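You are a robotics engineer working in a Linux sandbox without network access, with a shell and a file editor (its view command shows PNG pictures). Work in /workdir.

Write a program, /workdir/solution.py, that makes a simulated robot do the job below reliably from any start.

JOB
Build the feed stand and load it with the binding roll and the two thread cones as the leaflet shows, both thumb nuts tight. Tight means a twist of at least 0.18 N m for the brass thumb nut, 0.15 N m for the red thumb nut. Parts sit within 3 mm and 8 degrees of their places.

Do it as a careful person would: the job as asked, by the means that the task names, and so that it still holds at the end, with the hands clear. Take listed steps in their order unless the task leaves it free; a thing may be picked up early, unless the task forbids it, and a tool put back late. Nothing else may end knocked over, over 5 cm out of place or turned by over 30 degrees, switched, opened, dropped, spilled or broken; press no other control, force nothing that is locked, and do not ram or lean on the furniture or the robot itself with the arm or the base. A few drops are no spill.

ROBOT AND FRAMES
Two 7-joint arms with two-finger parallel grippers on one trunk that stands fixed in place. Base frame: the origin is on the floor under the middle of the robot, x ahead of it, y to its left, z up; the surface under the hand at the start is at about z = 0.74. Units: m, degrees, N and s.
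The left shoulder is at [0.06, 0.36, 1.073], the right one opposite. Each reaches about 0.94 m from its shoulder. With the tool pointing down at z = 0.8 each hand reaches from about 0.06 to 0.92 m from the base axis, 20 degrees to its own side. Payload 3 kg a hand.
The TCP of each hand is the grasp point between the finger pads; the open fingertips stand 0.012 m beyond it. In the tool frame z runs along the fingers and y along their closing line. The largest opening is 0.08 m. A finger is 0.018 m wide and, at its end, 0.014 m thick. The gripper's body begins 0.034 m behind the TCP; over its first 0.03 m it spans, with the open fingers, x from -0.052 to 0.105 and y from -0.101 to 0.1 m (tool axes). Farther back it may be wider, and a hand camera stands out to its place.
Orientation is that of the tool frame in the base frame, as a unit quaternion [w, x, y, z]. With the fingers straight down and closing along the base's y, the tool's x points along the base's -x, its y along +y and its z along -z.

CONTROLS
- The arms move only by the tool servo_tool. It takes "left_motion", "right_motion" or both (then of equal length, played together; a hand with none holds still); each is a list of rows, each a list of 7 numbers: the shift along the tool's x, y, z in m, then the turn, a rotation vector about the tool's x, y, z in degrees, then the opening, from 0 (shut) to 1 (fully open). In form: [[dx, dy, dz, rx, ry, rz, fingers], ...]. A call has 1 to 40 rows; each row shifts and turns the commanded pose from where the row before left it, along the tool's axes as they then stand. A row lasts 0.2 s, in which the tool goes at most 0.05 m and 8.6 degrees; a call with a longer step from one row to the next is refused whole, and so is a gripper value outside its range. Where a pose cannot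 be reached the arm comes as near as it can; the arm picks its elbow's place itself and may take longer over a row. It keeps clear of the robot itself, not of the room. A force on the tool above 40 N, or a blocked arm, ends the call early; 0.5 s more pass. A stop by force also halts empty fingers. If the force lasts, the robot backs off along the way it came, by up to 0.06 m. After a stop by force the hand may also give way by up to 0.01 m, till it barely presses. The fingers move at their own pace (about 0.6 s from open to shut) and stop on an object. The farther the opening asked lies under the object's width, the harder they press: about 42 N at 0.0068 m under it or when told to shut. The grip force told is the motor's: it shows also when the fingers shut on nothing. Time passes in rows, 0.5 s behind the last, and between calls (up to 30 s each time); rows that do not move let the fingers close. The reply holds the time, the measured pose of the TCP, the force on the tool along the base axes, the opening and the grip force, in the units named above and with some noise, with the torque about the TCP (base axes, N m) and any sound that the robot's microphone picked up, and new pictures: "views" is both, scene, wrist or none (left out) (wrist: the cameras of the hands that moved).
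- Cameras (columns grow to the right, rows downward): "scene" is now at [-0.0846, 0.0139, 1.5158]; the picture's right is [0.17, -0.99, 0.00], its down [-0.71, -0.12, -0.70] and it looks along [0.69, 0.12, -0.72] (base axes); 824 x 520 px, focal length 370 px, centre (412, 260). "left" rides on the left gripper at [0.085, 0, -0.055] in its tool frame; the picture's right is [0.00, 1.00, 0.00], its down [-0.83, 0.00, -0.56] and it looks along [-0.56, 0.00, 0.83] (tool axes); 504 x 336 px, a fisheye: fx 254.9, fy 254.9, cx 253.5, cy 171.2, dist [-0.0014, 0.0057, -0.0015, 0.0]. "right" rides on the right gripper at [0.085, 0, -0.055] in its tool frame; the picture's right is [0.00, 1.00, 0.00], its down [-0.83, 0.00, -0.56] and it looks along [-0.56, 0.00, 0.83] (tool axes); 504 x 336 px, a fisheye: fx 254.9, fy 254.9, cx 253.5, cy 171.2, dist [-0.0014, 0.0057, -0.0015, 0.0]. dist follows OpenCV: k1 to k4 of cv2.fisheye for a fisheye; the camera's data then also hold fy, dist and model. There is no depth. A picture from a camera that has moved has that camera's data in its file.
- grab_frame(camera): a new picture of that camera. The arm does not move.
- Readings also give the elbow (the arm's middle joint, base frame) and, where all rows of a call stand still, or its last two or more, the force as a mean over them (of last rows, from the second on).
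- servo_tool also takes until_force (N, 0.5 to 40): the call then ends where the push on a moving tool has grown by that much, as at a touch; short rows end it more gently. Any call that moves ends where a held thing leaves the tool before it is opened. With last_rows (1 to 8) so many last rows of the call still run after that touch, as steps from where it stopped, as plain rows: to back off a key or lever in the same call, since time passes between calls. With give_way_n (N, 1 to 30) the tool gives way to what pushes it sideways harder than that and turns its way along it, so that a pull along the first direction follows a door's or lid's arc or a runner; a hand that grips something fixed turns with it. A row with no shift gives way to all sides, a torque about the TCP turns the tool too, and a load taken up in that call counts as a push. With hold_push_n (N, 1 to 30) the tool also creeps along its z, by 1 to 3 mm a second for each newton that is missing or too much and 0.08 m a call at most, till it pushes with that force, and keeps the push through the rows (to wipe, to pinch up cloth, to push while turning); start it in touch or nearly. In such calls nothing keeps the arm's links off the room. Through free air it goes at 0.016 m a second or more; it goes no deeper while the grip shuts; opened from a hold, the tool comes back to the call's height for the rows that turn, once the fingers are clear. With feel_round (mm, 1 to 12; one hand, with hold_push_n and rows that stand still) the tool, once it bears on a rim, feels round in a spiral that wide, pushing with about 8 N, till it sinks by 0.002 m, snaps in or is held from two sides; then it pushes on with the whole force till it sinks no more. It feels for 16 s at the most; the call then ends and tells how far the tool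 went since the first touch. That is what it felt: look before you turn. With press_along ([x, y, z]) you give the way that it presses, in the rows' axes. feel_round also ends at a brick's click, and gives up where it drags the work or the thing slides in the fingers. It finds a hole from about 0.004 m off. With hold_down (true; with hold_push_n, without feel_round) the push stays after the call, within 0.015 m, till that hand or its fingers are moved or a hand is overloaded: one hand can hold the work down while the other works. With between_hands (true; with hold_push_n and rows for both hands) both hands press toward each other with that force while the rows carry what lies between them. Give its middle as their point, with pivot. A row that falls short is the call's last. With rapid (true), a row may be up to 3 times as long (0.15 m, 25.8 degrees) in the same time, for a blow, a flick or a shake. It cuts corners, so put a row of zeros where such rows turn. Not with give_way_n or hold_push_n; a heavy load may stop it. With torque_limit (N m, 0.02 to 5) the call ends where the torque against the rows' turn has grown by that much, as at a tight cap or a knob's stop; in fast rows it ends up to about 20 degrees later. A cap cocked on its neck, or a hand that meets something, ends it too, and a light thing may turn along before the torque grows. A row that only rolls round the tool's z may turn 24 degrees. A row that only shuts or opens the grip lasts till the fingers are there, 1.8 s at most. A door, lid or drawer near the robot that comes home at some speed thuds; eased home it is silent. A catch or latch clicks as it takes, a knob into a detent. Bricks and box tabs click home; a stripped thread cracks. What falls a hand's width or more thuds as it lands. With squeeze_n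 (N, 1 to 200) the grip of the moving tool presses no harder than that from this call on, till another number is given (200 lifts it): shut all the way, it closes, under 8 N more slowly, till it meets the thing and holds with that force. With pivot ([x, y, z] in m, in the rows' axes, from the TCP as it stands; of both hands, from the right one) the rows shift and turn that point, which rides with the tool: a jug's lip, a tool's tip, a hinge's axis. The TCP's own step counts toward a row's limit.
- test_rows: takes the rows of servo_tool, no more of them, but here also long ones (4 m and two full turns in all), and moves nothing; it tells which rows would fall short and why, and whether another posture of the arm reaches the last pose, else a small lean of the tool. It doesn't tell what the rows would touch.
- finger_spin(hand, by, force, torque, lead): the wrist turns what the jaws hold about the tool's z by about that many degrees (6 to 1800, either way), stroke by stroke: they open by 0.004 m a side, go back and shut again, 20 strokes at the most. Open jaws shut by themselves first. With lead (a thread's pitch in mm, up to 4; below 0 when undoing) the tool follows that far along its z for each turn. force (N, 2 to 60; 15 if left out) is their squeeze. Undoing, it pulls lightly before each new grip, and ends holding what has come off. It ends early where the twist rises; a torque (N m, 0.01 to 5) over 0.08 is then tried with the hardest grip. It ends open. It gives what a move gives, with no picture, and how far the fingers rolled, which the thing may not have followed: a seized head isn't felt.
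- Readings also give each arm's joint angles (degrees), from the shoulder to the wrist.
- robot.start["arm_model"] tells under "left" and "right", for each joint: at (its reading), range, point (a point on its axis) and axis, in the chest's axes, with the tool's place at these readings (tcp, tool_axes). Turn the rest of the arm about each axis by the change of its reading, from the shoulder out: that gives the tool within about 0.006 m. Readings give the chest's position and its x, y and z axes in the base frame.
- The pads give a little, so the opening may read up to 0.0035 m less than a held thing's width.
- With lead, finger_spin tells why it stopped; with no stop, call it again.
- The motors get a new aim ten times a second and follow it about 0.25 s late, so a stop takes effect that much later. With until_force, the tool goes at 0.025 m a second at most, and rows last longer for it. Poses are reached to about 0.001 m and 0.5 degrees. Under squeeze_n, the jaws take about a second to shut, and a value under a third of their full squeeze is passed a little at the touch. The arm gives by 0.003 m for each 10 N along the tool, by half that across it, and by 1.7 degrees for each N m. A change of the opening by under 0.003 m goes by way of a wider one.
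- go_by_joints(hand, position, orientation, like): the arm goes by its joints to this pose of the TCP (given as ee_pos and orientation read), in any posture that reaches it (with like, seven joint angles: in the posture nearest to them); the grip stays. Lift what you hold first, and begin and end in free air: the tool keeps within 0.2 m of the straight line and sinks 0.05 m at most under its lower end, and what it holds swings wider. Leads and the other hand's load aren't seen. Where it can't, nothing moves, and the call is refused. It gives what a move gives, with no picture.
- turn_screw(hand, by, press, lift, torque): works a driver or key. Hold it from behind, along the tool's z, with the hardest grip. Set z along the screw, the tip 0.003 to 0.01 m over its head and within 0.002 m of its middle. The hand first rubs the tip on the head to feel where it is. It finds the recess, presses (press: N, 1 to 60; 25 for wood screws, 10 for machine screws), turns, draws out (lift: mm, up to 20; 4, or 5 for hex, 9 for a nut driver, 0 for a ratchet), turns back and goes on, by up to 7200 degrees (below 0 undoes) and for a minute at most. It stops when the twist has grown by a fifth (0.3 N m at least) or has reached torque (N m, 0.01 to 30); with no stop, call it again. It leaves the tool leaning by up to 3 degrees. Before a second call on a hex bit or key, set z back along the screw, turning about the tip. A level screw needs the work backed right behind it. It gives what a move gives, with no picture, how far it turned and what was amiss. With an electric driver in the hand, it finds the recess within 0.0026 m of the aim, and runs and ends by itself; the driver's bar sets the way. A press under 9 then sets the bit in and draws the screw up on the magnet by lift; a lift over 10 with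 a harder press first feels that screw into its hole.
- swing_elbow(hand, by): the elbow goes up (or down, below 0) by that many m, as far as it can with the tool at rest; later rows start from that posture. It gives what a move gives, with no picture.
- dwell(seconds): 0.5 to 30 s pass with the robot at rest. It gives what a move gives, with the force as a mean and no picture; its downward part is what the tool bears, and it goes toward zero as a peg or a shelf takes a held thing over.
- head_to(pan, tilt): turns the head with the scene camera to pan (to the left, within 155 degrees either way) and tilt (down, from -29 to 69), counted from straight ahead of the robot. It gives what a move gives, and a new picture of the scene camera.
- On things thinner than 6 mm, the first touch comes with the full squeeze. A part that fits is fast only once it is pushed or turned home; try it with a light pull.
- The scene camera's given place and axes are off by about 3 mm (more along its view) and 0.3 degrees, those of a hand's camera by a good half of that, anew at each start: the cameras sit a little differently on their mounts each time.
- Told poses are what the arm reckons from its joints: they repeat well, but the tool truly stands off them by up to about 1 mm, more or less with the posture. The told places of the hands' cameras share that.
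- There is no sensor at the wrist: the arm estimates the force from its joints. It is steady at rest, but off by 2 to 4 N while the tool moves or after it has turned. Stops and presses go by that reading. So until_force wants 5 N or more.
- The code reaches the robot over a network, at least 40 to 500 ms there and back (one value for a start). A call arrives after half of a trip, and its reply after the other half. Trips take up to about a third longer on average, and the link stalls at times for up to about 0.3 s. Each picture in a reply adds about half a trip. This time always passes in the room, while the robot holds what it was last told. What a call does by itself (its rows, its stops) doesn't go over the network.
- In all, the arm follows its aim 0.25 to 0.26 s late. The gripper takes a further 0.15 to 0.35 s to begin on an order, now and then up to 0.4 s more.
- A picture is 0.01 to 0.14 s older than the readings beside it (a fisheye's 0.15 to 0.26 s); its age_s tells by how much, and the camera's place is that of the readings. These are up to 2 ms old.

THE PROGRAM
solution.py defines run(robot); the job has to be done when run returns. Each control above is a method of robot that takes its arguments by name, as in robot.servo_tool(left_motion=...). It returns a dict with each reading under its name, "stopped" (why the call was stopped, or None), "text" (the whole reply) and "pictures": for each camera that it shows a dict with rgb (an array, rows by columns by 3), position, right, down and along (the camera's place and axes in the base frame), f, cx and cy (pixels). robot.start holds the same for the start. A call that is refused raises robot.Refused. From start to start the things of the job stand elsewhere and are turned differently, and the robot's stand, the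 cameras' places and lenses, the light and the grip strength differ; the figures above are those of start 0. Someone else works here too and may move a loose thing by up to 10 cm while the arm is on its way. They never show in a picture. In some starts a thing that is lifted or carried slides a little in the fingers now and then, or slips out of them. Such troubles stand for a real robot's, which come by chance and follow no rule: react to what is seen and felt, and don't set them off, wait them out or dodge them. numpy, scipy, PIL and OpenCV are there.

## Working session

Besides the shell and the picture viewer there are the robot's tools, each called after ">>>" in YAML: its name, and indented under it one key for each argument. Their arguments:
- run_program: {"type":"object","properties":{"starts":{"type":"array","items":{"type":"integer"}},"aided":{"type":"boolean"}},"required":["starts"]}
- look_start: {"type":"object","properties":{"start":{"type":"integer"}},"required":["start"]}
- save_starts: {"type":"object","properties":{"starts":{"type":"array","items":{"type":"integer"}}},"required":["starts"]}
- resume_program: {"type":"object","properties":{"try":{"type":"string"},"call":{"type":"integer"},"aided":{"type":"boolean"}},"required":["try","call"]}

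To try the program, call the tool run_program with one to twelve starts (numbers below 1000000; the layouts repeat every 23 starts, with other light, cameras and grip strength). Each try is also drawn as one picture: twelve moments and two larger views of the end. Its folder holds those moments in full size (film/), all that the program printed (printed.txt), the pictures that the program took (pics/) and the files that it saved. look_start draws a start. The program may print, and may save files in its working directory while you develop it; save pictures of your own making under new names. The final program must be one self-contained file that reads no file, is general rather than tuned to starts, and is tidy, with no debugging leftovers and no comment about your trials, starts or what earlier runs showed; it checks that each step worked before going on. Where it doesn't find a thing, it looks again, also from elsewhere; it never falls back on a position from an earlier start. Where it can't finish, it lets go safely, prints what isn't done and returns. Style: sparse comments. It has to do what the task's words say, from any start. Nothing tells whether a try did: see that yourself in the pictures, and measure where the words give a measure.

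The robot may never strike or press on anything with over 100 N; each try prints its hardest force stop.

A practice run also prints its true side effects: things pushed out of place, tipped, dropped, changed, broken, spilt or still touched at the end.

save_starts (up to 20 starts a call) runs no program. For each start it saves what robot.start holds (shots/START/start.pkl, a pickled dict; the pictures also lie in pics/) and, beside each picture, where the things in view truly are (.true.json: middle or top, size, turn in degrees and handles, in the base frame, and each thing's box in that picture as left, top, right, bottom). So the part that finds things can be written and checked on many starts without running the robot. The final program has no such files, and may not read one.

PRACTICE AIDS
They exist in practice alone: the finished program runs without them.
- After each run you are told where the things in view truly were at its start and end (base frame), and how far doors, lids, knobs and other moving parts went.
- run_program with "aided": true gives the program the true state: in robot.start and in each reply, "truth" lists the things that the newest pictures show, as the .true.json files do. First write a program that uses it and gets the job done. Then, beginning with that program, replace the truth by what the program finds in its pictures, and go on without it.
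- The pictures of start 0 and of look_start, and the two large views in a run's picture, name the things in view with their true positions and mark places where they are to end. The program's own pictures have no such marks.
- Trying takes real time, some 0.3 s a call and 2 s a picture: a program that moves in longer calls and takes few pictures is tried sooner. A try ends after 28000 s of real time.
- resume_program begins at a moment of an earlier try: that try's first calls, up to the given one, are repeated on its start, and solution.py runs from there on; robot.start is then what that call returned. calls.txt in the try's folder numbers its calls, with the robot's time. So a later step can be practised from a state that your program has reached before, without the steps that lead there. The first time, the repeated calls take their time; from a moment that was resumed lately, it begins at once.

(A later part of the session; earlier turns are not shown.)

```bash
cd /workdir && cat src/g_eyes.py src/f_plan.py
```

```text
# ---------------------------------------------------------------- looking

class Eyes:
    """Takes the pictures and keeps the bench up to date."""

    def __init__(self, bench, arms, planner):
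        self.bench, self.arms, self.planner = bench, arms, planner

    def park(self, arm):
        if np.linalg.norm(arm.tool[:3, 3] - arm.rest[:3, 3]) > 20:
            arm.move(*self.planner.route(arm, arm.rest))
        if arm.swivelled():
            arm.unswivel()

    def travel(self, arm, end, look=False):
        for other in self.arms:
            if other is not arm or (not arm.held and arm.swivelled() and apart(arm.tool[:3, 3], end[:3, 3]) > 100):
                self.park(other)
        return arm.move(*self.planner.route(arm, end), look=look)

    def overview(self, arm, again=0):
        """High poses from which a hand sees its half of the table."""
        x, y, _ = self.bench.base.T[:3, 3]
        stops = [[(-115, 130, 0), (-115, 380, 0), (75, 330, -90), (75, 150, 70)],
                 [(-130, 260, 0), (-20, 380, 70), (60, 250, -30), (-20, 40, -140), (-60, 60, 60)]][again]
        return [tool_at((x + dx, y + arm.sign * dy, 1020), arm.sign * yaw) for dx, dy, yaw in stops]

    def find_base(self, views):
        base, places = self.bench.base, grid(np.arange(450, 950, 5.), np.arange(-400, 500, 5.), [MAT_TOP + 12])
        blue = np.max([view.colour(view.project(places), BLUE) * view.shows(places) for view in views], 0)
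        place = places[cv2.blur(blue.reshape(100, -1), (68, 30)).argmax()] - 12 * UP
        line, others = np.arange(-30, 31, 3.), self.bench.screens(base, *[part for part in self.bench.parts if part.seated])
        score, T = max((search(base.shape, pose(place, turn(z=a)), views, others, grid(line, line, [0]))
                        for a in range(-21, 22, 3)), key=first)
        T, _ = refine(base.shape, T, views, others, [5, 5, 1, 0.1, 0.1, 2], windows=(6, 4, 3, 2))
        score = likeness(base.shape, T, views, others)[0]
        log('base', T, score)
        return T if score > 0.4 else None

    def survey(self):
        """Finds the base, calibrates both cameras on it, and finds the mat and the parts."""
        bench, views, high = self.bench, [], []
        for arm in self.arms:
            arm.move(raised(arm.tool, max(0, 1020 - arm.tool[2, 3])), arm.rest)
            arm.unswivel()
        for y in (150, 30, 280):
            views.append(self.arms[0].move(tool_at((560, y, 1020)), look=True))
            bench.base.T = self.find_base(views)
            if bench.base.T is not None:
                break
        else:
            raise Trouble('the base is not to be seen')
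        for arm in self.arms:
            over = bench.base.T[:3, 3] * [1, 1, 0] + [0, 40 * arm.sign, 0]
            round_base = [tool_at(over + z * UP, heading(over - arm.shoulder) + arm.sign * yaw)
                          for z, yaw in ((990, 80), (905, 80), (905, 0), (905, -80), (905, -160))]
            views = [arm.move(T, look=True) for T in self.overview(arm) + round_base]
            arm.move(raised(arm.tool, 115), arm.rest)
            self.park(arm)
            bench.base.T, share = refine(bench.base.shape, bench.base.T, views, np.zeros((0, 5)), [5, 5, 1, 0.1, 0.1, 2],
                                         mount=arm.mount, windows=(8, 6, 4, 3, 2, 2, 1.5, 1.5))
            log('calibrated', arm, bench.base.T, share)
            high += views[:5]
        line = np.arange(-40, 41, 2.)
        _, T = search(SHAPES['mat'], raised(bench.base.T, TABLE_TOP - MAT_TOP), high, bench.screens(), grid(line, line, [0]))
        bench.mat, _ = refine(SHAPES['mat'], T, high, bench.screens(), [5, 5, 0.1, 0, 0, 1])
        for part in bench.parts:
            score = bench.find(part, high)
            log('found', part, score)

    def seek(self, thing, goal=None):
        """Looks for a part on its post and round the place where it was last, then all over the table."""
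        rounds = [[(arm, T) for T in self.overview(arm, again)] for again in (0, 1) for arm in self.arms]
        if thing.last is not None:
            arm = min(self.arms, key=lambda arm: apart(arm.shoulder, thing.last))
            out = unit((thing.last - arm.shoulder) * [1, 1, 0])
            over = arm.shoulder + out * min(apart(arm.shoulder, thing.last) - 30, 740) - 80 * UP
            rounds.insert(0, [(arm, tool_at(over, heading(out) + arm.sign * yaw)) for yaw in (70, -20, -130)])
        views, before = [], None
        for stops in rounds:
            views += [self.travel(arm, T, look=True) for arm, T in stops]
            if goal and self.on_post(thing, goal, nearest(views, goal.T[:3, 3], 3), goal.entry + 14):
                return
            score = self.bench.find(thing, views)
            log('found', thing, score)
            if score > thing.sure or (score and before is not None and apart(before, thing.middle) < 6):
                return
            before = thing.middle if score else None
        if thing.T is None:
            raise Trouble(f'the {thing.name} is not to be found')

    def inspect(self, thing, views):
        """Measures a part that should be where it was. Tells whether it is."""
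        bench, shape, line = self.bench, thing.look, np.arange(-4., 5)
        others, starts = bench.screens(thing), [thing.T]
        if thing.last is not None and not thing.goal:
            starts += [bench.match(thing, thing.middle, views, ways)[1] for ways in bench.attitudes(thing, thing.middle)]
        fits = []
        for T in starts:
            uneven = tilt(T) > 3 or thing.goal or abs(bench.inside_mat(thing.middle)[0]) < shape.radius + 3
            lean = 4 if uneven else 1 if thing.name in ('pin', 'mast') else 0.4
            _, T = search(shape, T, views, others, grid(line, line, [0]))
            T, _ = refine(shape, T, views, others, [2, 2, 1 + lean / 4, lean, lean, 3])
            fits.append((support(shape, T, views, others) - 0.02 * bool(fits), T))
        _, T = max(fits, key=first)
        score = likeness(shape, T, views, others)[0]
        log('inspect', thing, T, views, score, fits[0][0])
        if score > thing.fair:
            thing.T = T
        return score > thing.fair

    def inspect_hold(self, arm, view):
        """Measures how a part sits in the fingers. Tells by how much it has moved."""
        thing, tool, views = arm.held, arm.tool, [view]
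        shape, others = thing.shape, self.bench.screens(thing)
        firm, _ = refine(shape, thing.T, views, others, [0.6, 0.3, 0.6, 0.3, 0.7, 0.3], tool, windows=(3, 2, 1.5, 1.5))
        shifts, fits = grid(np.arange(-6., 7), [0], np.arange(-6., 14)) @ tool[:3, :3].T, []
        for a in (0, -3, 3, -6, 6, -10, 10, -15, 15, -21, 21, -28, 28):
            _, T = search(shape, tool @ pose(axes=turn(y=a)) @ arm.hold, views, others, shifts)
            T, _ = refine(shape, T, views, others, [1.5, 0.4, 2, 0.5, 3, 0.5], tool, windows=(4, 3, 2, 1.5))
            fits.append((support(shape, T, views, others), T))
        steady = support(shape, firm, views, others)
        best, slid = max(fits, key=first)
        T = slid if best > 1.8 * max(steady, 0) + 0.04 else firm
        log('hold', arm, firm, slid, views, [steady, best], T is slid)
        moved = np.linalg.norm(apply(T, shape.edges[:, :3]) - apply(thing.T, shape.edges[:, :3]), axis=1).max()
        thing.T, arm.hold = T, inverse(tool) @ T
        return moved

    def inspect_host(self, goal, views):
        """Measures the base, and the lean of the pin or mast that a part is to go on."""
        bench, host = self.bench, goal.host
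        T, share = refine(bench.base.shape, bench.base.T, views, bench.screens(bench.base), [1.5, 1.5, 0.8, 0.1, 0.1, 0.3],
                          pose(goal.T[:3, 3]), windows=(6, 4, 3, 2, 1.5))
        log('host', bench.base, T, views, share)
        if share < 0.3:
            raise Trouble('the base is not where it was')
        bench.move_base(T)
        if host is not bench.base:
            T, share = refine(host.shape, host.T, views, bench.screens(host), [0.15, 0.15, 0.3, 0.8, 0.8, 1],
                              raised(host.T, 10), windows=(6, 4, 3, 2, 1.5))
            log('host', host, T, views, share)
            if share > 0.3:
                bench.move_post(host, T)
            elif share < 0.2 and bench.stack(host) == [host]:
                host.lose()
                raise Trouble(f'the {host.name} is not in its socket')

    def on_post(self, thing, goal, views, highest):
        """Looks for a part on its post, up to so high over its seat. Tells whether it is there."""
        shape, others, seat = thing.shape, self.bench.screens(thing), goal.seat
        line, fits = np.arange(-1.5, 1.6, 0.75), []
        for spin in [np.eye(4)] if shape.round else spins(thing):
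            _, T = max((search(shape, seat @ pose(UP * h) @ spin, views, others, grid(line, line, line))
                        for h in np.arange(0, highest + 1, 3)), key=first)
            T = seat @ pose(UP * (T[2, 3] - seat[2, 3])) @ spin
            T, share = refine(shape, T, views, others, [0.5, 0.5, 2, 0.8, 0.8, 2])
            fits.append((likeness(shape, T, views, others)[0], share, T))
        score, share, T = max(fits, key=first)
        log('onpost', thing, goal, T, views, score, share)
        if score < thing.fair or share < 0.2:
            return False
        thing.T, thing.goal, thing.standing = T, goal, False
        thing.seated = abs(goal.height(thing)) < 2.5 and goal.kind != 'thread'
        return True

# ---------------------------------------------------------------- planning

# Width between the fingers, squeeze, and grips: height on the part and how far it lies beyond the grasp point.
GRASPS = {
    'washer': (50, 15, [(2, 6), (3, 10.5)]), 'pad': (50.6, 12, [(4, 5), (5, 9.5)]), 'plate': (60, 20, [(4, 5), (5, 9.5)]),
    'white flange': (38, 25, [(9, 8), (11.5, 8.5)]), 'yellow flange': (30, 25, [(10, 6.5), (13, 8)]),
    'roller': (16, 20, [(19, 2)]), 'spring': (16, 12, [(8, 6)]), 'roll': (30, 40, [(25, 0)]),
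    'brass nut': (31, 20, [(7, 8), (10, 9.5)]), 'red nut': (25, 20, [(6, 8), (8, 10)]),
    'pin': (8, 25, [(70, 0), (50, 9.5)]), 'mast': (12, 40, [(158, 0), (120, 6)]), 'guide': (20, 25, [(19, 2)]),
    'holder': (29, 20, [(33, 0), (29, 4), (36, 6)]), 'red cone': (37, 25, [(80, 0), (62, 0)]), 'black cone': (37, 25, [(80, 0), (62, 0)]),
}
PITCHES = (0, 10, 18, 26, 33, 39, 45, 53, 62, 70, 77, 90, 100, 110, 117, 124, 135)
FINGER_ROOM, HOVER, ROLL_WALL, ROLL_ASIDE, HUB_HEIGHT = 11, 50, 33, 14, 12

Grip = namedtuple('Grip', 'tool width cost')
Plan = namedtuple('Plan', 'cost arm thing grip tool goal')
NO_PLAN = Plan(np.inf, *[None] * 5)


class Goal:
    """A place for a part, given in the frame of its host. The part meets its post `entry` above that place."""

    def __init__(self, host, offset, entry=0., kind='mat', step=None):
        self.host, self.offset, self.entry, self.kind, self.step = host, offset, entry, kind, step

    @property
    def T(self):
        return self.host.T @ self.offset if self.host else self.offset

    @property
    def seat(self):
        return raised(self.T, -HUB_HEIGHT * (self.kind == 'hub'))

    def height(self, thing):
        return thing.T[2, 3] - self.seat[2, 3]


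def spins(thing):
    """The turns about its own axis that leave a part as it is."""
    step = {'guide': 360, 'mast': 90}.get(thing.name, 10)
    return np.array([pose(axes=turn(z=a)) for a in range(0, 360, step)])


def grips(thing):
    width, _, heights = GRASPS[thing.name]
    lying, found = 60 < tilt(thing.T) < 120, []
    for rank, (height, beyond) in enumerate(heights + [(thing.shape.height / 2, 8)] * int(lying)):
        for pitch, yaw in grid(sorted({*PITCHES, *np.negative(PITCHES)}), [0, 180] if thing.name == 'guide' else [0]):
            for aside in (-ROLL_WALL, ROLL_WALL) if thing.name == 'roll' else [0]:
                lean = np.radians(abs(abs(pitch) - tilt(thing.T)))
                if lean < 1:
                    least = 12 - (width / 2 - 1.8 - 9 * np.sin(lean)) / np.cos(lean) if lying else 0
                    tool = pose(UP * height, turn(z=yaw) @ turn(y=pitch) @ DOWN) @ pose((0, aside, -max(beyond, least)))
                    found.append(Grip(tool, width, 0.3 * rank + abs(pitch) / 20 + 0.3 * (pitch != 0)))
    if lying and thing.shape.height < 60:
        found.append(Grip(pose(UP * thing.shape.height / 2, turn(x=90)) @ pose((0, 0, -4)), thing.shape.height, 3))
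    return sorted(found, key=lambda grip: grip.cost)


def way_out(thing):
    return thing.T[:3, 2] if tilt(thing.T) < 60 else UP


def backed(tools, by):
    tools = tools.copy()
    tools[:, :3, 3] += by
    return tools


def crowding(gaps, least, enough):
    return np.where(gaps < least, np.inf, 3 * ramp(gaps, enough, least) ** 2)


class Planner:
    """Chooses arms, grips and ways that are in reach and touch nothing."""

    def __init__(self, bench, arms):
        self.bench, self.arms = bench, arms

    def gaps(self, beads, *but):
        walls = (self.bench.wall_distance(beads[..., :3]) - beads[..., 3]).min(-1)
        return np.minimum(self.bench.room(beads, self.bench.things(*but)), walls)

    def ground(self, beads):
        return (self.bench.ground_distance(beads[..., :3]) - beads[..., 3]).min(-1)

    def strain(self, arm, tools, opening, *but):
        """The cost of being at these poses."""
        beads = arm.beads(tools, opening)
        return arm.posture(tools)[3] + crowding(self.gaps(beads, *but), 2.5, 12) + crowding(self.ground(beads), 1.5, 3)

    def picking(self, arm, thing, grip):
        """The cost and tool pose of the best way to take a thing with this grip."""
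        tools, opening = thing.T @ spins(thing) @ grip.tool, grip.width + FINGER_ROOM
        costs = arm.posture(tools)[3]
        for back in (0, 12, 28, 50, 80):
            left = np.flatnonzero(costs < np.inf)
            if len(left):
                poses = backed(tools[left], back * way_out(thing))
                costs[left] = np.maximum(costs[left], self.strain(arm, poses, opening, thing))
                if thing.name != 'roll':
                    costs[left[self.bench.room(arm.beads(poses, opening), [thing]) < 1.2]] = np.inf
        return grip.cost + costs.min(), tools[costs.argmin()]

    def placing(self, arm, thing, tool, width, goal):
        """The cost, the part's pose from the goal, and the height to let go at, for a tool posed so on the part."""
        turns = spins(thing)
        if goal.kind == 'hub':
            toward = unit(tool[:3, 1] * dot(tool[:3, 1], tool[:3, 3]) * [1, 1, 0])
            turns = np.vstack([turns @ pose(3 * toward + side * ROLL_ASIDE * np.cross(UP, toward)) for side in (-1, 1)])
        tools, opening = goal.T @ turns @ tool, width + FINGER_ROOM
        costs, heights = arm.posture(tools)[3], np.zeros(len(tools))
        if goal.kind == 'thread' and angle(tool[:3, 2], -UP) > 3:
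            return np.inf, None, 0
        left, but = np.flatnonzero(costs < np.inf), [thing] + [self.bench.base] * (goal.kind == 'hub')
        while len(left):
            beads = arm.beads(backed(tools[left], heights[left, None] * UP), opening)
            short = np.maximum(2 - self.gaps(beads, *but), 0.5 - self.ground(beads))
            left, short = left[short > 0], short[short > 0]
            heights[left] += np.maximum(short, 1.5)
            costs[heights > max(goal.entry - 10, 0)] = np.inf
            left = left[costs[left] < np.inf]
        for back in (9, 25, 50, goal.entry + HOVER):
            left = np.flatnonzero(costs < np.inf)
            if len(left):
                poses = backed(tools[left], np.minimum(heights[left, None] + back, goal.entry + HOVER) * UP)
                costs[left] = np.maximum(costs[left], self.strain(arm, poses, opening, *but))
        if goal.kind == 'hub':
            costs += self.strain(arm, goal.T @ np.array([pusher(T[:3, 3], 60) for T in turns]), 60, thing)
        if goal.kind == 'thread':
            costs += abs(arm.posture(tools)[2] + 45 * arm.sign - 120) / 60
        costs += heights / 30
        return costs.min(), turns[costs.argmin()], heights[costs.argmin()]

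    def direct(self, thing, goal, picks, limit=np.inf):
        """The best plan that takes a thing to a goal in one go. picks keeps what was worked out for taking it."""
        best = NO_PLAN._replace(cost=limit)
        for k, grip in enumerate(grips(thing)):
            for arm in self.arms:
                if grip.cost < best.cost - 0.3:
                    if (arm, k) not in picks:
                        picks[arm, k] = self.picking(arm, thing, grip)
                    cost, tool = picks[arm, k]
                    if cost < best.cost:
                        cost += self.placing(arm, thing, grip.tool, grip.width, goal)[0]
                    if cost < best.cost:
                        best = Plan(cost, arm, thing, grip, tool, goal)
        return best if best.arm else NO_PLAN

    def spots(self, thing, toward):
        """Free places on the mat for a part, the best first."""
        bench = self.bench
        places = apply(bench.mat, grid(np.arange(-140, 101, 10), np.arange(-400, 401, 10), [MAT_TOP - TABLE_TOP]))
        columns = bench.screens(thing)
        room = (np.linalg.norm(places[:, None, :2] - columns[:, :2], axis=2) - columns[:, 2]).min(1)
        room = np.minimum(room, box_distance(places, bench.base.T, [*-BASE_HALF, 0], [*BASE_HALF, 12])) - thing.shape.radius
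        edge = np.array([bench.inside_mat(place)[0] for place in places]) - thing.shape.radius
        costs = crowding(room, 15, 50) + crowding(edge, 3, 20) + apart(places.T, toward) / 150
        for _ in range(5):
            if costs.min() < np.inf:
                place = places[costs.argmin()]
                yield Goal(None, pose(place, bench.mat[:3, :3])), crowding(room[costs.argmin()], 15, 50)
                costs[apart(places.T, place) < 70] = np.inf

    def plan(self, thing, goal, depth=2):
        """The next move for a part: to its goal, or to a place from where it is easier to handle."""
        picks = {}
        best = self.direct(thing, goal, picks)
        detour = 8 if thing.name in ('pin', 'mast', 'guide', 'spring') else 2.5

        def better(stop, extra, depth):
            plan = self.direct(thing, stop, picks, best.cost - extra)
            if plan.arm:
                with self.bench.supposing({thing: stop.T}):
                    plan = plan._replace(cost=plan.cost + extra + self.plan(thing, goal, depth).cost)
            return min(best, plan, key=first)

        if depth and best.cost > detour + 0.5:
            for stop, cost in self.spots(thing, goal.T[:3, 3]):
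                best = better(stop, detour + cost, 0)
        if depth > 1 and best.cost > 14 and tilt(thing.T) > 60:
            for stop, cost in self.spots(thing, thing.middle - [280, 0, 0]):
                for yaw in (90, -90, 60, -60, 120, -120, 30, -30, 0):
                    T = thing.shape.rested(stop.T[:3, 3], turn(z=yaw) @ turn(y=90 + thing.shape.taper), MAT_TOP)
                    if best.cost > 19:
                        best = better(Goal(None, T), detour + cost, 1)
        return best

    def graspable(self, thing, moves):
        """Whether a thing could be taken once parts had been moved to these poses, or away."""
        with self.bench.supposing(moves):
            return any(self.picking(arm, thing, grip)[0] < 5 + grip.cost for grip in grips(thing) for arm in self.arms)

    def aside(self, thing, needed, moves):
        """A plan that sets a thing down before the base so that the needed one can be taken."""
        picks = {}
        for stop, _ in self.spots(thing, apply(self.bench.base.T, [-BASE_HALF[0] - 45, 0, 0])):
            plan = self.direct(thing, stop, picks)
            if plan.arm and self.graspable(needed, {**moves, thing: stop.T}):
                return plan
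        return NO_PLAN

    def clearing(self, thing, loose):
        """A plan that moves one of the fewest parts that keep the hand from a thing."""
        away = {part: None for part in loose if apart(part.middle, thing.middle) < 300}
        if not self.graspable(thing, away):
            return NO_PLAN
        for part in sorted(away, key=lambda part: -apart(part.middle, thing.middle)):
            fewer = {other: None for other in away if other is not part}
            if self.graspable(thing, fewer):
                away = fewer
        return min([NO_PLAN] + [self.aside(part, thing, away) for part in away], key=first)

    def next_move(self, things, goal):
        """The move for one of these like parts, or first for a part that is in its way or would be shut in by it."""
        plan = min((self.plan(thing, goal) for thing in things), key=first)
        loose = [part for part in self.bench.parts if not part.seated and part.T is not None and part not in things]
        if not plan.arm:
            return min((self.clearing(thing, loose) for thing in things), key=first)
        for part in loose if plan.goal is goal else ():
            if apart(part.middle, goal.T[:3, 3]) < 250 and not part.standing and not self.graspable(part, {plan.thing: goal.T}):
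                rescue = self.aside(part, part, {plan.thing: goal.T})
                if rescue.arm:
                    return rescue
        return plan

    def lookout(self, arm, tool, out):
        """A pose from which the camera sees the place of a grasp from another side."""
        choices = grid([70, 110, 150], [70, -70, 40, -40, 0])
        tools = np.array([spun(shifted(tool, back * out), roll) for back, roll in choices])
        beads = arm.beads(tools, 80)
        costs = arm.posture(tools)[3] + crowding(self.gaps(beads), 2.5, 30) + (choices[:, 0] - abs(choices[:, 1])) / 40
        return tools[costs.argmin()]

    def route(self, arm, end):
        """The lowest arch to a pose that keeps clear of all that is known, and over any loose part."""
        start, best = arm.tool, (-np.inf, None)
        load = arm.held and np.c_[apply(arm.hold, arm.held.shape.edges[::5, :3]), np.ones(len(arm.held.shape.edges[::5]))]
        near = apart(start[:3, 3], end[:3, 3]) < 40
        for height in np.arange(min(start[2, 3], end[2, 3]) - 30 * near, 1120, 15):
            corners = [raised(T, height - T[2, 3]) for T in (start, end) if height > T[2, 3] + 1] + [end]
            poses = np.array([start] + sum([arm.line(a, b, 20) for a, b in zip([start] + corners, corners)], []))
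            beads = arm.beads(poses, max(arm.opening, arm.width))
            if arm.held:
                beads = np.hstack([beads, carried(poses, load)])
            away = np.minimum(*[apart(poses[:, :3, 3].T, T[:3, 3]) for T in (start, end)])
            if (beads[away > 30, :, 2] < 855).any() or np.isinf(arm.posture(poses)[3][away > 30]).any():
                continue
            gaps = self.gaps(beads, arm.held)
            spare = (gaps - np.minimum(min(gaps[0], gaps[-1], 20) - 1 + away, 20)).min()
            best = max(best, (spare, corners), key=first)
            if spare >= 0:
                break
        if best[0] < -14:
            raise Trouble(f'no clear way for the {arm.side} arm')
        return best[1]


def pusher(aside, distance):
    """The open hand, from the top of the hub, behind a roll that lies so far aside."""
    return tool_at(distance * unit(aside * [1, 1, 0]) + UP * 16, heading(aside) + 180)
```

```bash
cd /workdir && cat src/e_arm.py src/d_bench.py
```

```text
# ---------------------------------------------------------------- arms

class Trouble(Exception):
    """A step did not go as planned."""


def packed(low, high, radius):
    """Spheres that fill a box."""
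    lines = [np.linspace(a + radius, b - radius, round((b - a - 2 * radius) / (1.4 * radius)) + 1) for a, b in zip(low, high)]
    return grid(*lines, [radius + 0.5])


HAND = np.vstack([packed((-22, -101, -54), (22, 101, -34), 10), packed((-28, -101, -106), (28, 101, -44), 22),
                  packed((-54, -19, -82), (-26, 19, -42), 12), packed((22, -21, -100), (108, 21, -40), 14),
                  grid([0], [0], [-140, -190, -240], [56])])
REST_JOINTS = [7, 2, -8, 114, 0, 64, -1]


def hand_beads(opening):
    z = np.array([9.5, 4, -2, -9, -16, -23, -30])
    inner, outer = np.interp(z, [-34, -6], [12, 0]) + 2.5, np.interp(z, [-24, -6, 12], [29, 16, 14]) - 2.5
    finger = [(x, opening / 2 + y, h, 2.5) for h, *ys in zip(z, inner, outer) for y in ys for x in (-6.5, 0, 6.5)]
    return np.vstack([finger, np.multiply(finger, [1, -1, 1, 1]), HAND])


def carried(tools, beads):
    places = beads[:, :3] @ tools[:, :3, :3].transpose(0, 2, 1) + tools[:, None, :3, 3]
    return np.dstack([places, np.broadcast_to(beads[:, 3], places.shape[:2])])


def tool_at(place, yaw=0.):
    return pose(place, turn(z=yaw) @ DOWN)


class Arm:
    def __init__(self, robot, side):
        self.robot, self.side, self.sign = robot, side, 1 if side == 'left' else -1
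        self.shoulder = np.array([60, 360 * self.sign, 1073.])
        self.rest = tool_at((590, 370 * self.sign, 1120))
        self.mount, self.mat_colour = np.eye(4), None
        self.held = self.hold = self.grip_width = None
        self.bumps = []
        self.read(robot.start)
        self.opening = self.width

    def read(self, reply):
        self.reply, self.width = reply, 1000 * reply[self.side + '_opening']
        axes = Rotation.from_quat(np.roll(reply[self.side + '_orientation'], -1)).as_matrix()
        self.tool = pose(1000 * np.array(reply[self.side + '_ee_pos']), axes)
        self.force, self.moment, self.joints = (np.array(reply[self.side + name]) for name in ('_ft_force', '_moment', '_joint angles'))
        if self.held:
            self.held.T = self.tool @ self.hold

    def posture(self, tools):
        """For an arm in one plane with the tool: wrist, direction of the forearm, last joint, and a cost of the reach."""
        along = tools[:, :3, 2]
        knuckle = tools[:, :3, 3] - 210 * along
        across = unit(np.cross(along, knuckle - self.shoulder))
        ahead = np.cross(across, along)
        wrist = knuckle - 88 * ahead
        line, stretch = unit(wrist - self.shoulder), np.linalg.norm(wrist - self.shoulder, axis=1)
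        droop = 0.211 + np.arccos(np.clip((stretch ** 2 + 393 ** 2 - 327 ** 2) / (2 * stretch * 393), -1, 1))[:, None]
        forearm = np.cos(droop) * line + np.sin(droop) * np.cross(line, across)
        roll = -np.degrees(np.arctan2(dot(ahead, tools[:, :3, 1]), -dot(ahead, tools[:, :3, 0])))
        roll = (roll + 45 * self.sign + 180) % 360 - 180
        bend = angle(line, along) - np.degrees(droop[:, 0]) - 20 * ramp(stretch, 680, 620)
        twist = angle(across, unit(np.cross(line, UP)))
        wound = abs(roll) + 25 * ramp(twist, 20, 55)
        over = -self.sign * tools[:, 1, 3]
        cost = (ramp(stretch, 675, 715) + ramp(bend, 15, 0) + ramp(twist, 15, 55) + ramp(wound, 100, 148) / 2
                + ramp(over, 120, 260))
        for bump in self.bumps:
            alike = (tools[:, :3, :3] * bump[:3, :3]).sum((1, 2)) > 2.75
            cost += 4 * (alike & (np.linalg.norm(tools[:, :3, 3] - bump[:3, 3], axis=1) < 70))
        within = (stretch < 715) & (bend > 0) & (twist < 55) & (wound < 148) & (over < 260)
        return wrist, forearm, roll - 45 * self.sign, np.where(within, cost, np.inf)

    def beads(self, tools, opening):
        """Spheres round the hand, wrist, forearm and elbow at each of these poses. Rolling the hand swings the elbow."""
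        wrist, forearm, roll, _ = self.posture(tools)
        inward = self.sign * unit(np.cross(wrist - self.shoulder, -tools[:, :3, 2]))
        links = [np.c_[wrist - back * forearm + aside * inward, 66 + 25 * abs(inward[:, 2])]
                 for back, aside in grid([0, 70, 140, 210], [0, 68])]
        elbow = wrist - 384 * forearm
        elbow[:, 1] -= 0.003 * (elbow[:, 0] - self.shoulder[0]) * roll
        links.append(np.c_[elbow, np.full(len(tools), 115)])
        return np.hstack([carried(tools, hand_beads(opening)), np.stack(links, 1)])

    def coordinates(self, T):
        """Place, lean and yaw, with the yaw counted within the range of the last joint."""
        lean = swing(-UP, T[:3, 2])
        yaw = heading((turn(*-lean) @ T[:3, :3] @ DOWN)[:, 0])
        near = heading(T[:3, 3] - self.shoulder) + self.posture(T[None])[2][0]
        return np.r_[T[:3, 3], lean[:2], (yaw - near + 180) % 360 - 180 + near]

    def line(self, start, end, step=45.):
        a, b = self.coordinates(start), self.coordinates(end)
        count = int(max(np.linalg.norm((b - a)[:3]) / step, np.linalg.norm((b - a)[3:]) / 8)) + 1
        return [pose(q[:3], turn(*q[3:5]) @ turn(z=q[5]) @ DOWN) for q in np.linspace(a, b, count + 1)[1:]]

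    def call(self, control, **arguments):
        try:
            self.read(getattr(self.robot, control)(**arguments))
        except self.robot.Refused as reason:
            raise Trouble(f'the {self.side} arm refused a move: {reason}')

    def swivelled(self):
        """Whether the elbow has drifted round from where the last joint's angle would have it."""
        return abs(self.joints[2] + 0.18 * self.joints[6] - REST_JOINTS[2]) > 12

    def unswivel(self):
        self.call('go_by_joints', hand=self.side, position=list(self.rest[:3, 3] / 1000), orientation=[0, 0, 1, 0],
                  like=REST_JOINTS)
        log('follow', self, [self.rest], {})

    def follow(self, poses, views='none', **options):
        """Runs through the poses, one row each. Tells whether it got to the end without a stop."""
        while poses:
            part, poses = poses[:40], poses[40:]
            changes = [inverse(a) @ b for a, b in zip([self.tool] + part, part)]
            rows = [[*map(float, c[:3, 3] / 1000), *map(float, Rotation.from_matrix(c[:3, :3]).as_rotvec(degrees=True)),
                     float(np.clip(self.opening / 80, 0, 1))] for c in changes]
            self.call('servo_tool', **{self.side + '_motion': rows}, views='none' if poses else views, **options)
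            log('follow', self, part, options)
            if self.held and ('left the tool' in str(self.reply['stopped']) or self.width < self.grip_width - 7):
                thing, self.held = self.held, None
                thing.lose()
                raise Trouble(f'the {thing.name} slipped out of the fingers')
            if self.reply['stopped']:
                return False
        return True

    def move(self, *ends, step=45., look=False):
        """Goes through free air, and takes a picture at the end if asked to."""
        poses = []
        for start, end in zip((self.tool,) + ends, ends):
            poses += self.line(start, end, step) + [end]
        if not self.follow(poses + poses[-1:] * 2 * look, 'wrist' if look else 'none'):
            self.bumps.append(self.tool)
            raise Trouble(f'the {self.side} arm was stopped: {self.reply["stopped"]}')
        if np.linalg.norm(self.tool[:3, 3] - ends[-1][:3, 3]) > 8:
            raise Trouble(f'the {self.side} arm fell short')
        return self.view(self.reply) if look else None

    def feel(self, end, step, force):
        """Goes slowly toward a pose until it touches something. Tells how much of the way is left."""
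        self.follow(self.line(self.tool, end, step), until_force=force)
        return np.linalg.norm(self.tool[:3, 3] - end[:3, 3])

    def fingers(self, opening, **options):
        self.opening = opening
        self.follow([self.tool] * 3, **options)

    def view(self, reply):
        view = View(reply['pictures'][self.side], self.tool, self.width, self.mount, self.mat_colour)
        self.mat_colour = view.mat_colour
        log('view', self, view)
        return view

# ---------------------------------------------------------------- the bench

KIT = ['yellow flange', 'white flange', 'roll', 'red cone', 'pad', 'pad', 'washer', 'plate', 'plate', 'mast', 'black cone',
       'roller', 'guide', 'holder', 'holder', 'brass nut', 'red nut', 'pin', 'pin', 'spring']
STANDS = {'pin': 'cup', 'mast': 'block', **dict.fromkeys(['washer', 'roller', 'spring', 'plate', 'pad', 'guide'], 'peg')}

# What to look for: colour, radius and height of a blob.
CUES = {
    'yellow flange': [(YELLOW, 60, 5)], 'white flange': [(WHITE, 60, 5)], 'roll': [(BLACK, 48, 15)],
    'red cone': [(RED, 24, 15), (RED, 20, 45)], 'black cone': [(BLACK, 24, 15), (BLACK, 20, 45)],
    'pad': [(ORANGE, 25, 12)], 'washer': [(RED, 25, 8)], 'plate': [(BLACK, 30, 10)], 'roller': [(GREEN, 10, 18)],
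    'guide': [(BLACK, 11, 18)], 'holder': [(WHITE, 14, 28), (WHITE, 14, 10)], 'brass nut': [(YELLOW, 15, 7)],
    'red nut': [(RED, 12, 6)], 'spring': [(WOOD, 8, 4), (WHITE, 8, 8), (GREY, 8, 8)],
    'pin': [(WOOD, 10, 12), (GREY, 6, 4)], 'mast': [(WOOD, 13, 22), (GREY, 8, 6)],
}

# The furniture, from the middle of the mat's foot.
MAT_HALF, BASE_HALF = np.array([168, 439]), np.array([75, 170])
TABLE_FRONT, TABLE_BACK, TABLE_HALF = -195, 380, 507
LEAFLET_FOOT, LEAFLET_LEAN, LEAFLET_HALF, LEAFLET_TOP = 181, 0.56, 214, 266
WALL, DOOR_FRAME = 540, (-145, 510)


class Thing:
    def __init__(self, name, T=None):
        self.name, self.shape, self.T = name, SHAPES[name], T
        self.standing, self.seated, self.goal, self.last = name in STANDS, False, None, None

    def lose(self):
        self.T, self.last = None, self.last if self.T is None else self.middle
        self.seated, self.goal = False, None

    @property
    def look(self):
        return self.shape + SHAPES[STANDS[self.name]] if self.standing else self.shape

    @property
    def middle(self):
        return apply(self.T, UP * self.shape.height / 2)

    @property
    def fair(self):
        """The least likeness at which it counts as seen."""
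        return 0.36 if self.name in ('pin', 'mast', 'spring') else 0.5

    @property
    def sure(self):
        return self.fair + 0.22


def box_distance(points, T, low, high):
    q = apply(inverse(T), points)
    return np.linalg.norm(np.maximum(np.maximum(low - q, q - high), 0), axis=-1)


def first(pair):
    return pair[0]


def nearest(views, place, count):
    showing = [view for view in views if view.shows(np.array([place]))[0]]
    return sorted(showing, key=lambda view: np.linalg.norm(view.eye - place))[:count]


class Bench:
    """What is known of the table and the things on it."""

    def __init__(self):
        self.base, self.mat = Thing('base'), None
        self.parts, self.stands = [Thing(name) for name in KIT], []

    def things(self, *but):
        return [t for t in [self.base] + self.parts + self.stands if t.T is not None and t not in but]

    def screens(self, *but):
        """Cylinders that hide what is behind them."""
        return np.vstack([np.zeros((0, 5))] + [t.shape.columns(t.T) for t in self.things(*but)]) - [0, 0, 0, 0, 1.5]

    def move_base(self, T):
        change = T @ inverse(self.base.T)
        for thing in [self.base] + [part for part in self.parts if part.goal]:
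            thing.T = change @ thing.T

    def stack(self, post):
        return [post] + [part for part in self.parts if part.goal and part.goal.host is post]

    def move_post(self, post, T):
        change = T @ inverse(post.T)
        for thing in self.stack(post):
            thing.T = change @ thing.T

    def lift(self, thing):
        if thing.standing:
            self.stands, thing.standing = self.stands + [Thing(STANDS[thing.name], thing.T)], False

    @contextmanager
    def supposing(self, moves):
        stands, before = self.stands, [(thing, thing.T, thing.standing) for thing in moves]
        for thing, T in moves.items():
            self.lift(thing)
            thing.T = T
        yield
        self.stands = stands
        for thing, T, standing in before:
            thing.T, thing.standing = T, standing

    def inside_mat(self, place):
        """How far a place lies inside the mat's edge, and the way out there."""
        q = apply(inverse(self.mat), place)[:2]
        k = np.argmin(MAT_HALF - abs(q))
        return MAT_HALF[k] - abs(q[k]), self.mat[:3, k] * np.sign(q[k])

    def on_base(self, points, margin=0):
        return (abs(apply(inverse(self.base.T), points)[..., :2]) < BASE_HALF + margin).all(-1)

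    def ground_distance(self, points):
        return np.minimum.reduce([
            box_distance(points, self.mat, [TABLE_FRONT, -TABLE_HALF, -60], [TABLE_BACK, TABLE_HALF, 0]),
            box_distance(points, self.mat, [*-MAT_HALF, 0], [*MAT_HALF, MAT_TOP - TABLE_TOP]),
            box_distance(points, self.base.T, [*-BASE_HALF, 0], [*BASE_HALF, 12])])

    def wall_distance(self, points):
        x, y, z = np.moveaxis(apply(inverse(self.mat), points), -1, 0)
        before = (LEAFLET_FOOT + LEAFLET_LEAN * z - x) / np.hypot(1, LEAFLET_LEAN)
        leaflet = np.linalg.norm(np.maximum([before, abs(y + 4) - LEAFLET_HALF, z - LEAFLET_TOP], 0), axis=0)
        return np.minimum.reduce([leaflet, WALL - y, np.hypot(*np.maximum([x - DOOR_FRAME[0], DOOR_FRAME[1] - y], 0))])

    def room(self, beads, things):
        """How far each set of spheres (x, y, z, radius) keeps from these things, up to 40."""
        flat = beads.reshape(-1, 4)
        gaps = np.full(len(flat), 40.)
        for thing in things:
            shape = thing.look
            near = np.flatnonzero((flat[:, 2] - flat[:, 3] < shape.columns(thing.T)[:, 4].max() + 40)
                                  & (apart(flat.T, thing.middle) < np.hypot(shape.radius, shape.height / 2) + flat[:, 3] + 40))
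            if len(near):
                gaps[near] = np.minimum(gaps[near], shape.distance(apply(inverse(thing.T), flat[near, :3])) - flat[near, 3])
        return gaps.reshape(beads.shape[:-1]).min(-1)

    def open_ground(self, view):
        """The pixels that look at the table, with no known part in the way."""
        camera = inverse(self.mat) @ view.camera
        eye, rays = camera[:3, 3], view.rays() @ camera[:3, :3].T
        x, y, _ = np.moveaxis(eye - rays * eye[2] / np.minimum(rays[..., 2:], -1e-3), -1, 0)
        ground = (x > TABLE_FRONT) & (x < TABLE_BACK) & (abs(y) < TABLE_HALF)
        facing = np.array([1, 0, -LEAFLET_LEAN])
        _, y, z = np.moveaxis(eye + rays * (LEAFLET_FOOT - eye @ facing) / np.maximum(rays @ facing, 1e-3)[..., None], -1, 0)
        ground &= (abs(y + 4) > LEAFLET_HALF + 4) | (z < -5)
        known = [apply(thing.T, thing.look.edges[:, :3]) for thing in self.things(self.base, *self.stands) if thing.name != 'guide']
        return view.without(view.clear * cv2.resize(ground.astype(np.float32), view.clear.shape[::-1]), known, 3)

    def hints(self, thing, views, count):
        """The places where the pictures agree best on an unexplained blob of the thing's colour."""
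        xs, ys = np.arange(TABLE_FRONT, 280, 2.5), np.arange(-TABLE_HALF, TABLE_HALF, 2.5)
        grounds = [self.open_ground(view) for view in views]
        if thing.last is not None:
            yield thing.last
        for colour, radius, height in CUES[thing.name]:
            spots = apply(self.mat, grid(xs, ys, [height + MAT_TOP - TABLE_TOP])).reshape(len(xs), len(ys), 3)
            total, weight = 0, 0.3
            for view, ground in zip(views, grounds):
                pixels = view.project(spots)
                trust = sample(ground, pixels) * np.minimum(1, 300 / np.linalg.norm(spots - view.eye, axis=2)) ** 2
                total, weight = total + trust * view.colour(pixels, colour), weight + trust
            seen, possible = total / weight, self.wall_distance(spots) > radius / 2
            if thing.standing:
                inside = box_distance(spots, self.mat, [*(12 - MAT_HALF), 0], [*(MAT_HALF - 12), 100]) == 0
                possible &= inside & ~self.on_base(spots, 20)
                seen *= possible
            elif colour == WOOD:
                continue
            seen = cv2.GaussianBlur(seen, (0, 0), radius / 5) - 0.7 * cv2.GaussianBlur(seen, (0, 0), radius / 1.5)
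            for x, y, r, _, _ in self.screens(*self.stands):
                possible &= apart(spots.T, (x, y)).T > r + 2
            for _ in range(count):
                place = spots[np.unravel_index(np.where(possible, seen, -1).argmax(), seen.shape)]
                possible &= apart(spots.T, place).T > 1.3 * radius + 8
                yield place

    def attitudes(self, thing, place):
        """Ways in which a thing may rest at a place, each with its levels: the usual ones, then the rare ones."""
        shape = thing.shape
        headings = [heading(self.mat[:3, 0]) + a for a in ([0] if shape.round else [0, -10, 10])]
        depth, out = self.inside_mat(place)
        levels = [TABLE_TOP] * int(depth < 10) + [MAT_TOP] * int(depth > -15) + [MAT_TOP + 12] * int(self.on_base(place, 15))
        usual, rare = [(turn(z=a), levels) for a in headings], []
        if thing.standing:
            return [usual]
        columns = self.screens(thing)
        gaps = apart(columns.T, place) - columns[:, 2]
        levels += sorted(columns[(gaps < 10) & (columns[:, 2] > 7), 4] + 1.5)[-1:]
        if min(gaps, default=np.inf) < shape.radius + shape.height / 2 or self.on_base(place, shape.radius):
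            rare += [(turn(z=a) @ turn(y=lean), levels[:2]) for a in range(0, 360, 45)
                     for lean in [12, 25, 45] + [78] * int(shape.height > shape.radius)]
        if abs(depth) < shape.radius + shape.height / 3:
            leans = (10,) if shape.radius > 40 else (12, 25, 45)
            usual += [(turn(*np.cross(UP, out) * a), [TABLE_TOP, TABLE_TOP + 3]) for a in leans]
        if shape.height > 0.8 * shape.radius:
            rare += [(turn(z=a) @ turn(y=90 + shape.taper), levels) for a in range(0, 360, 12 if shape.height > 60 else 30)]
        if not shape.round:
            rare += [(turn(z=a), levels) for a in range(20, 350, 10)]
        return [usual, rare + [(turn(z=a) @ turn(x=180), levels) for a in headings]]

    def match(self, thing, place, views, attitudes):
        """The best of these attitudes near a place: its likeness and pose."""
        shape, others, views = thing.look, self.screens(thing), nearest(views, place, 6)
        line, tried = np.arange(-4, 5) * np.clip(shape.radius / 6, 2.5, 4), []
        for axes, levels in attitudes:
            shifts = grid(line, line, np.subtract(levels, levels[0]))
            tried.append(search(shape, shape.rested(place, axes, levels[0]), views, others, shifts))
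        found = []
        for _, T in sorted(tried, key=first, reverse=True)[:3]:
            _, T = search(shape, T, views, others, grid(line, line, [0]))
            lean = 6 if 1 < tilt(T) < 60 else 0.3
            T, _ = refine(shape, T, views, others, [4, 4, 1 + lean / 3, lean, lean, 8], windows=(4, 3, 2, 2))
            found.append((likeness(shape, T, views, others)[0] * self.possible(thing, T), T))
        return max(found, key=first)

    def possible(self, thing, T):
        others, middle = self.things(thing, *self.stands), apply(T, UP * thing.shape.height / 2)
        return (self.room(np.array([[*middle, 2]]), others) > 0 and self.wall_distance(middle) > thing.shape.radius / 3
                and thing.shape.distance(apply(inverse(T), [other.middle for other in others])).min() > 2
                and (self.inside_mat(T[:3, 3])[0] > 10 or not thing.standing))

    def find(self, thing, views):
        """Searches the pictures for a thing, first in its stand if it has one."""
        thing.T, standing = None, thing.standing
        for thing.standing in [True, False] if standing else [False]:
            found = [(0, None)]
            for place in self.hints(thing, views, 4):
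                for attitudes in self.attitudes(thing, place):
                    found.append(self.match(thing, place, views, attitudes))
                    if found[-1][0] > thing.sure and thing.name != 'holder':
                        break
                if max(found, key=first)[0] > thing.sure:
                    break
            score, T = max(found, key=first)
            if score > thing.fair:
                thing.T = T
                return score
        thing.standing = standing
        return 0
```

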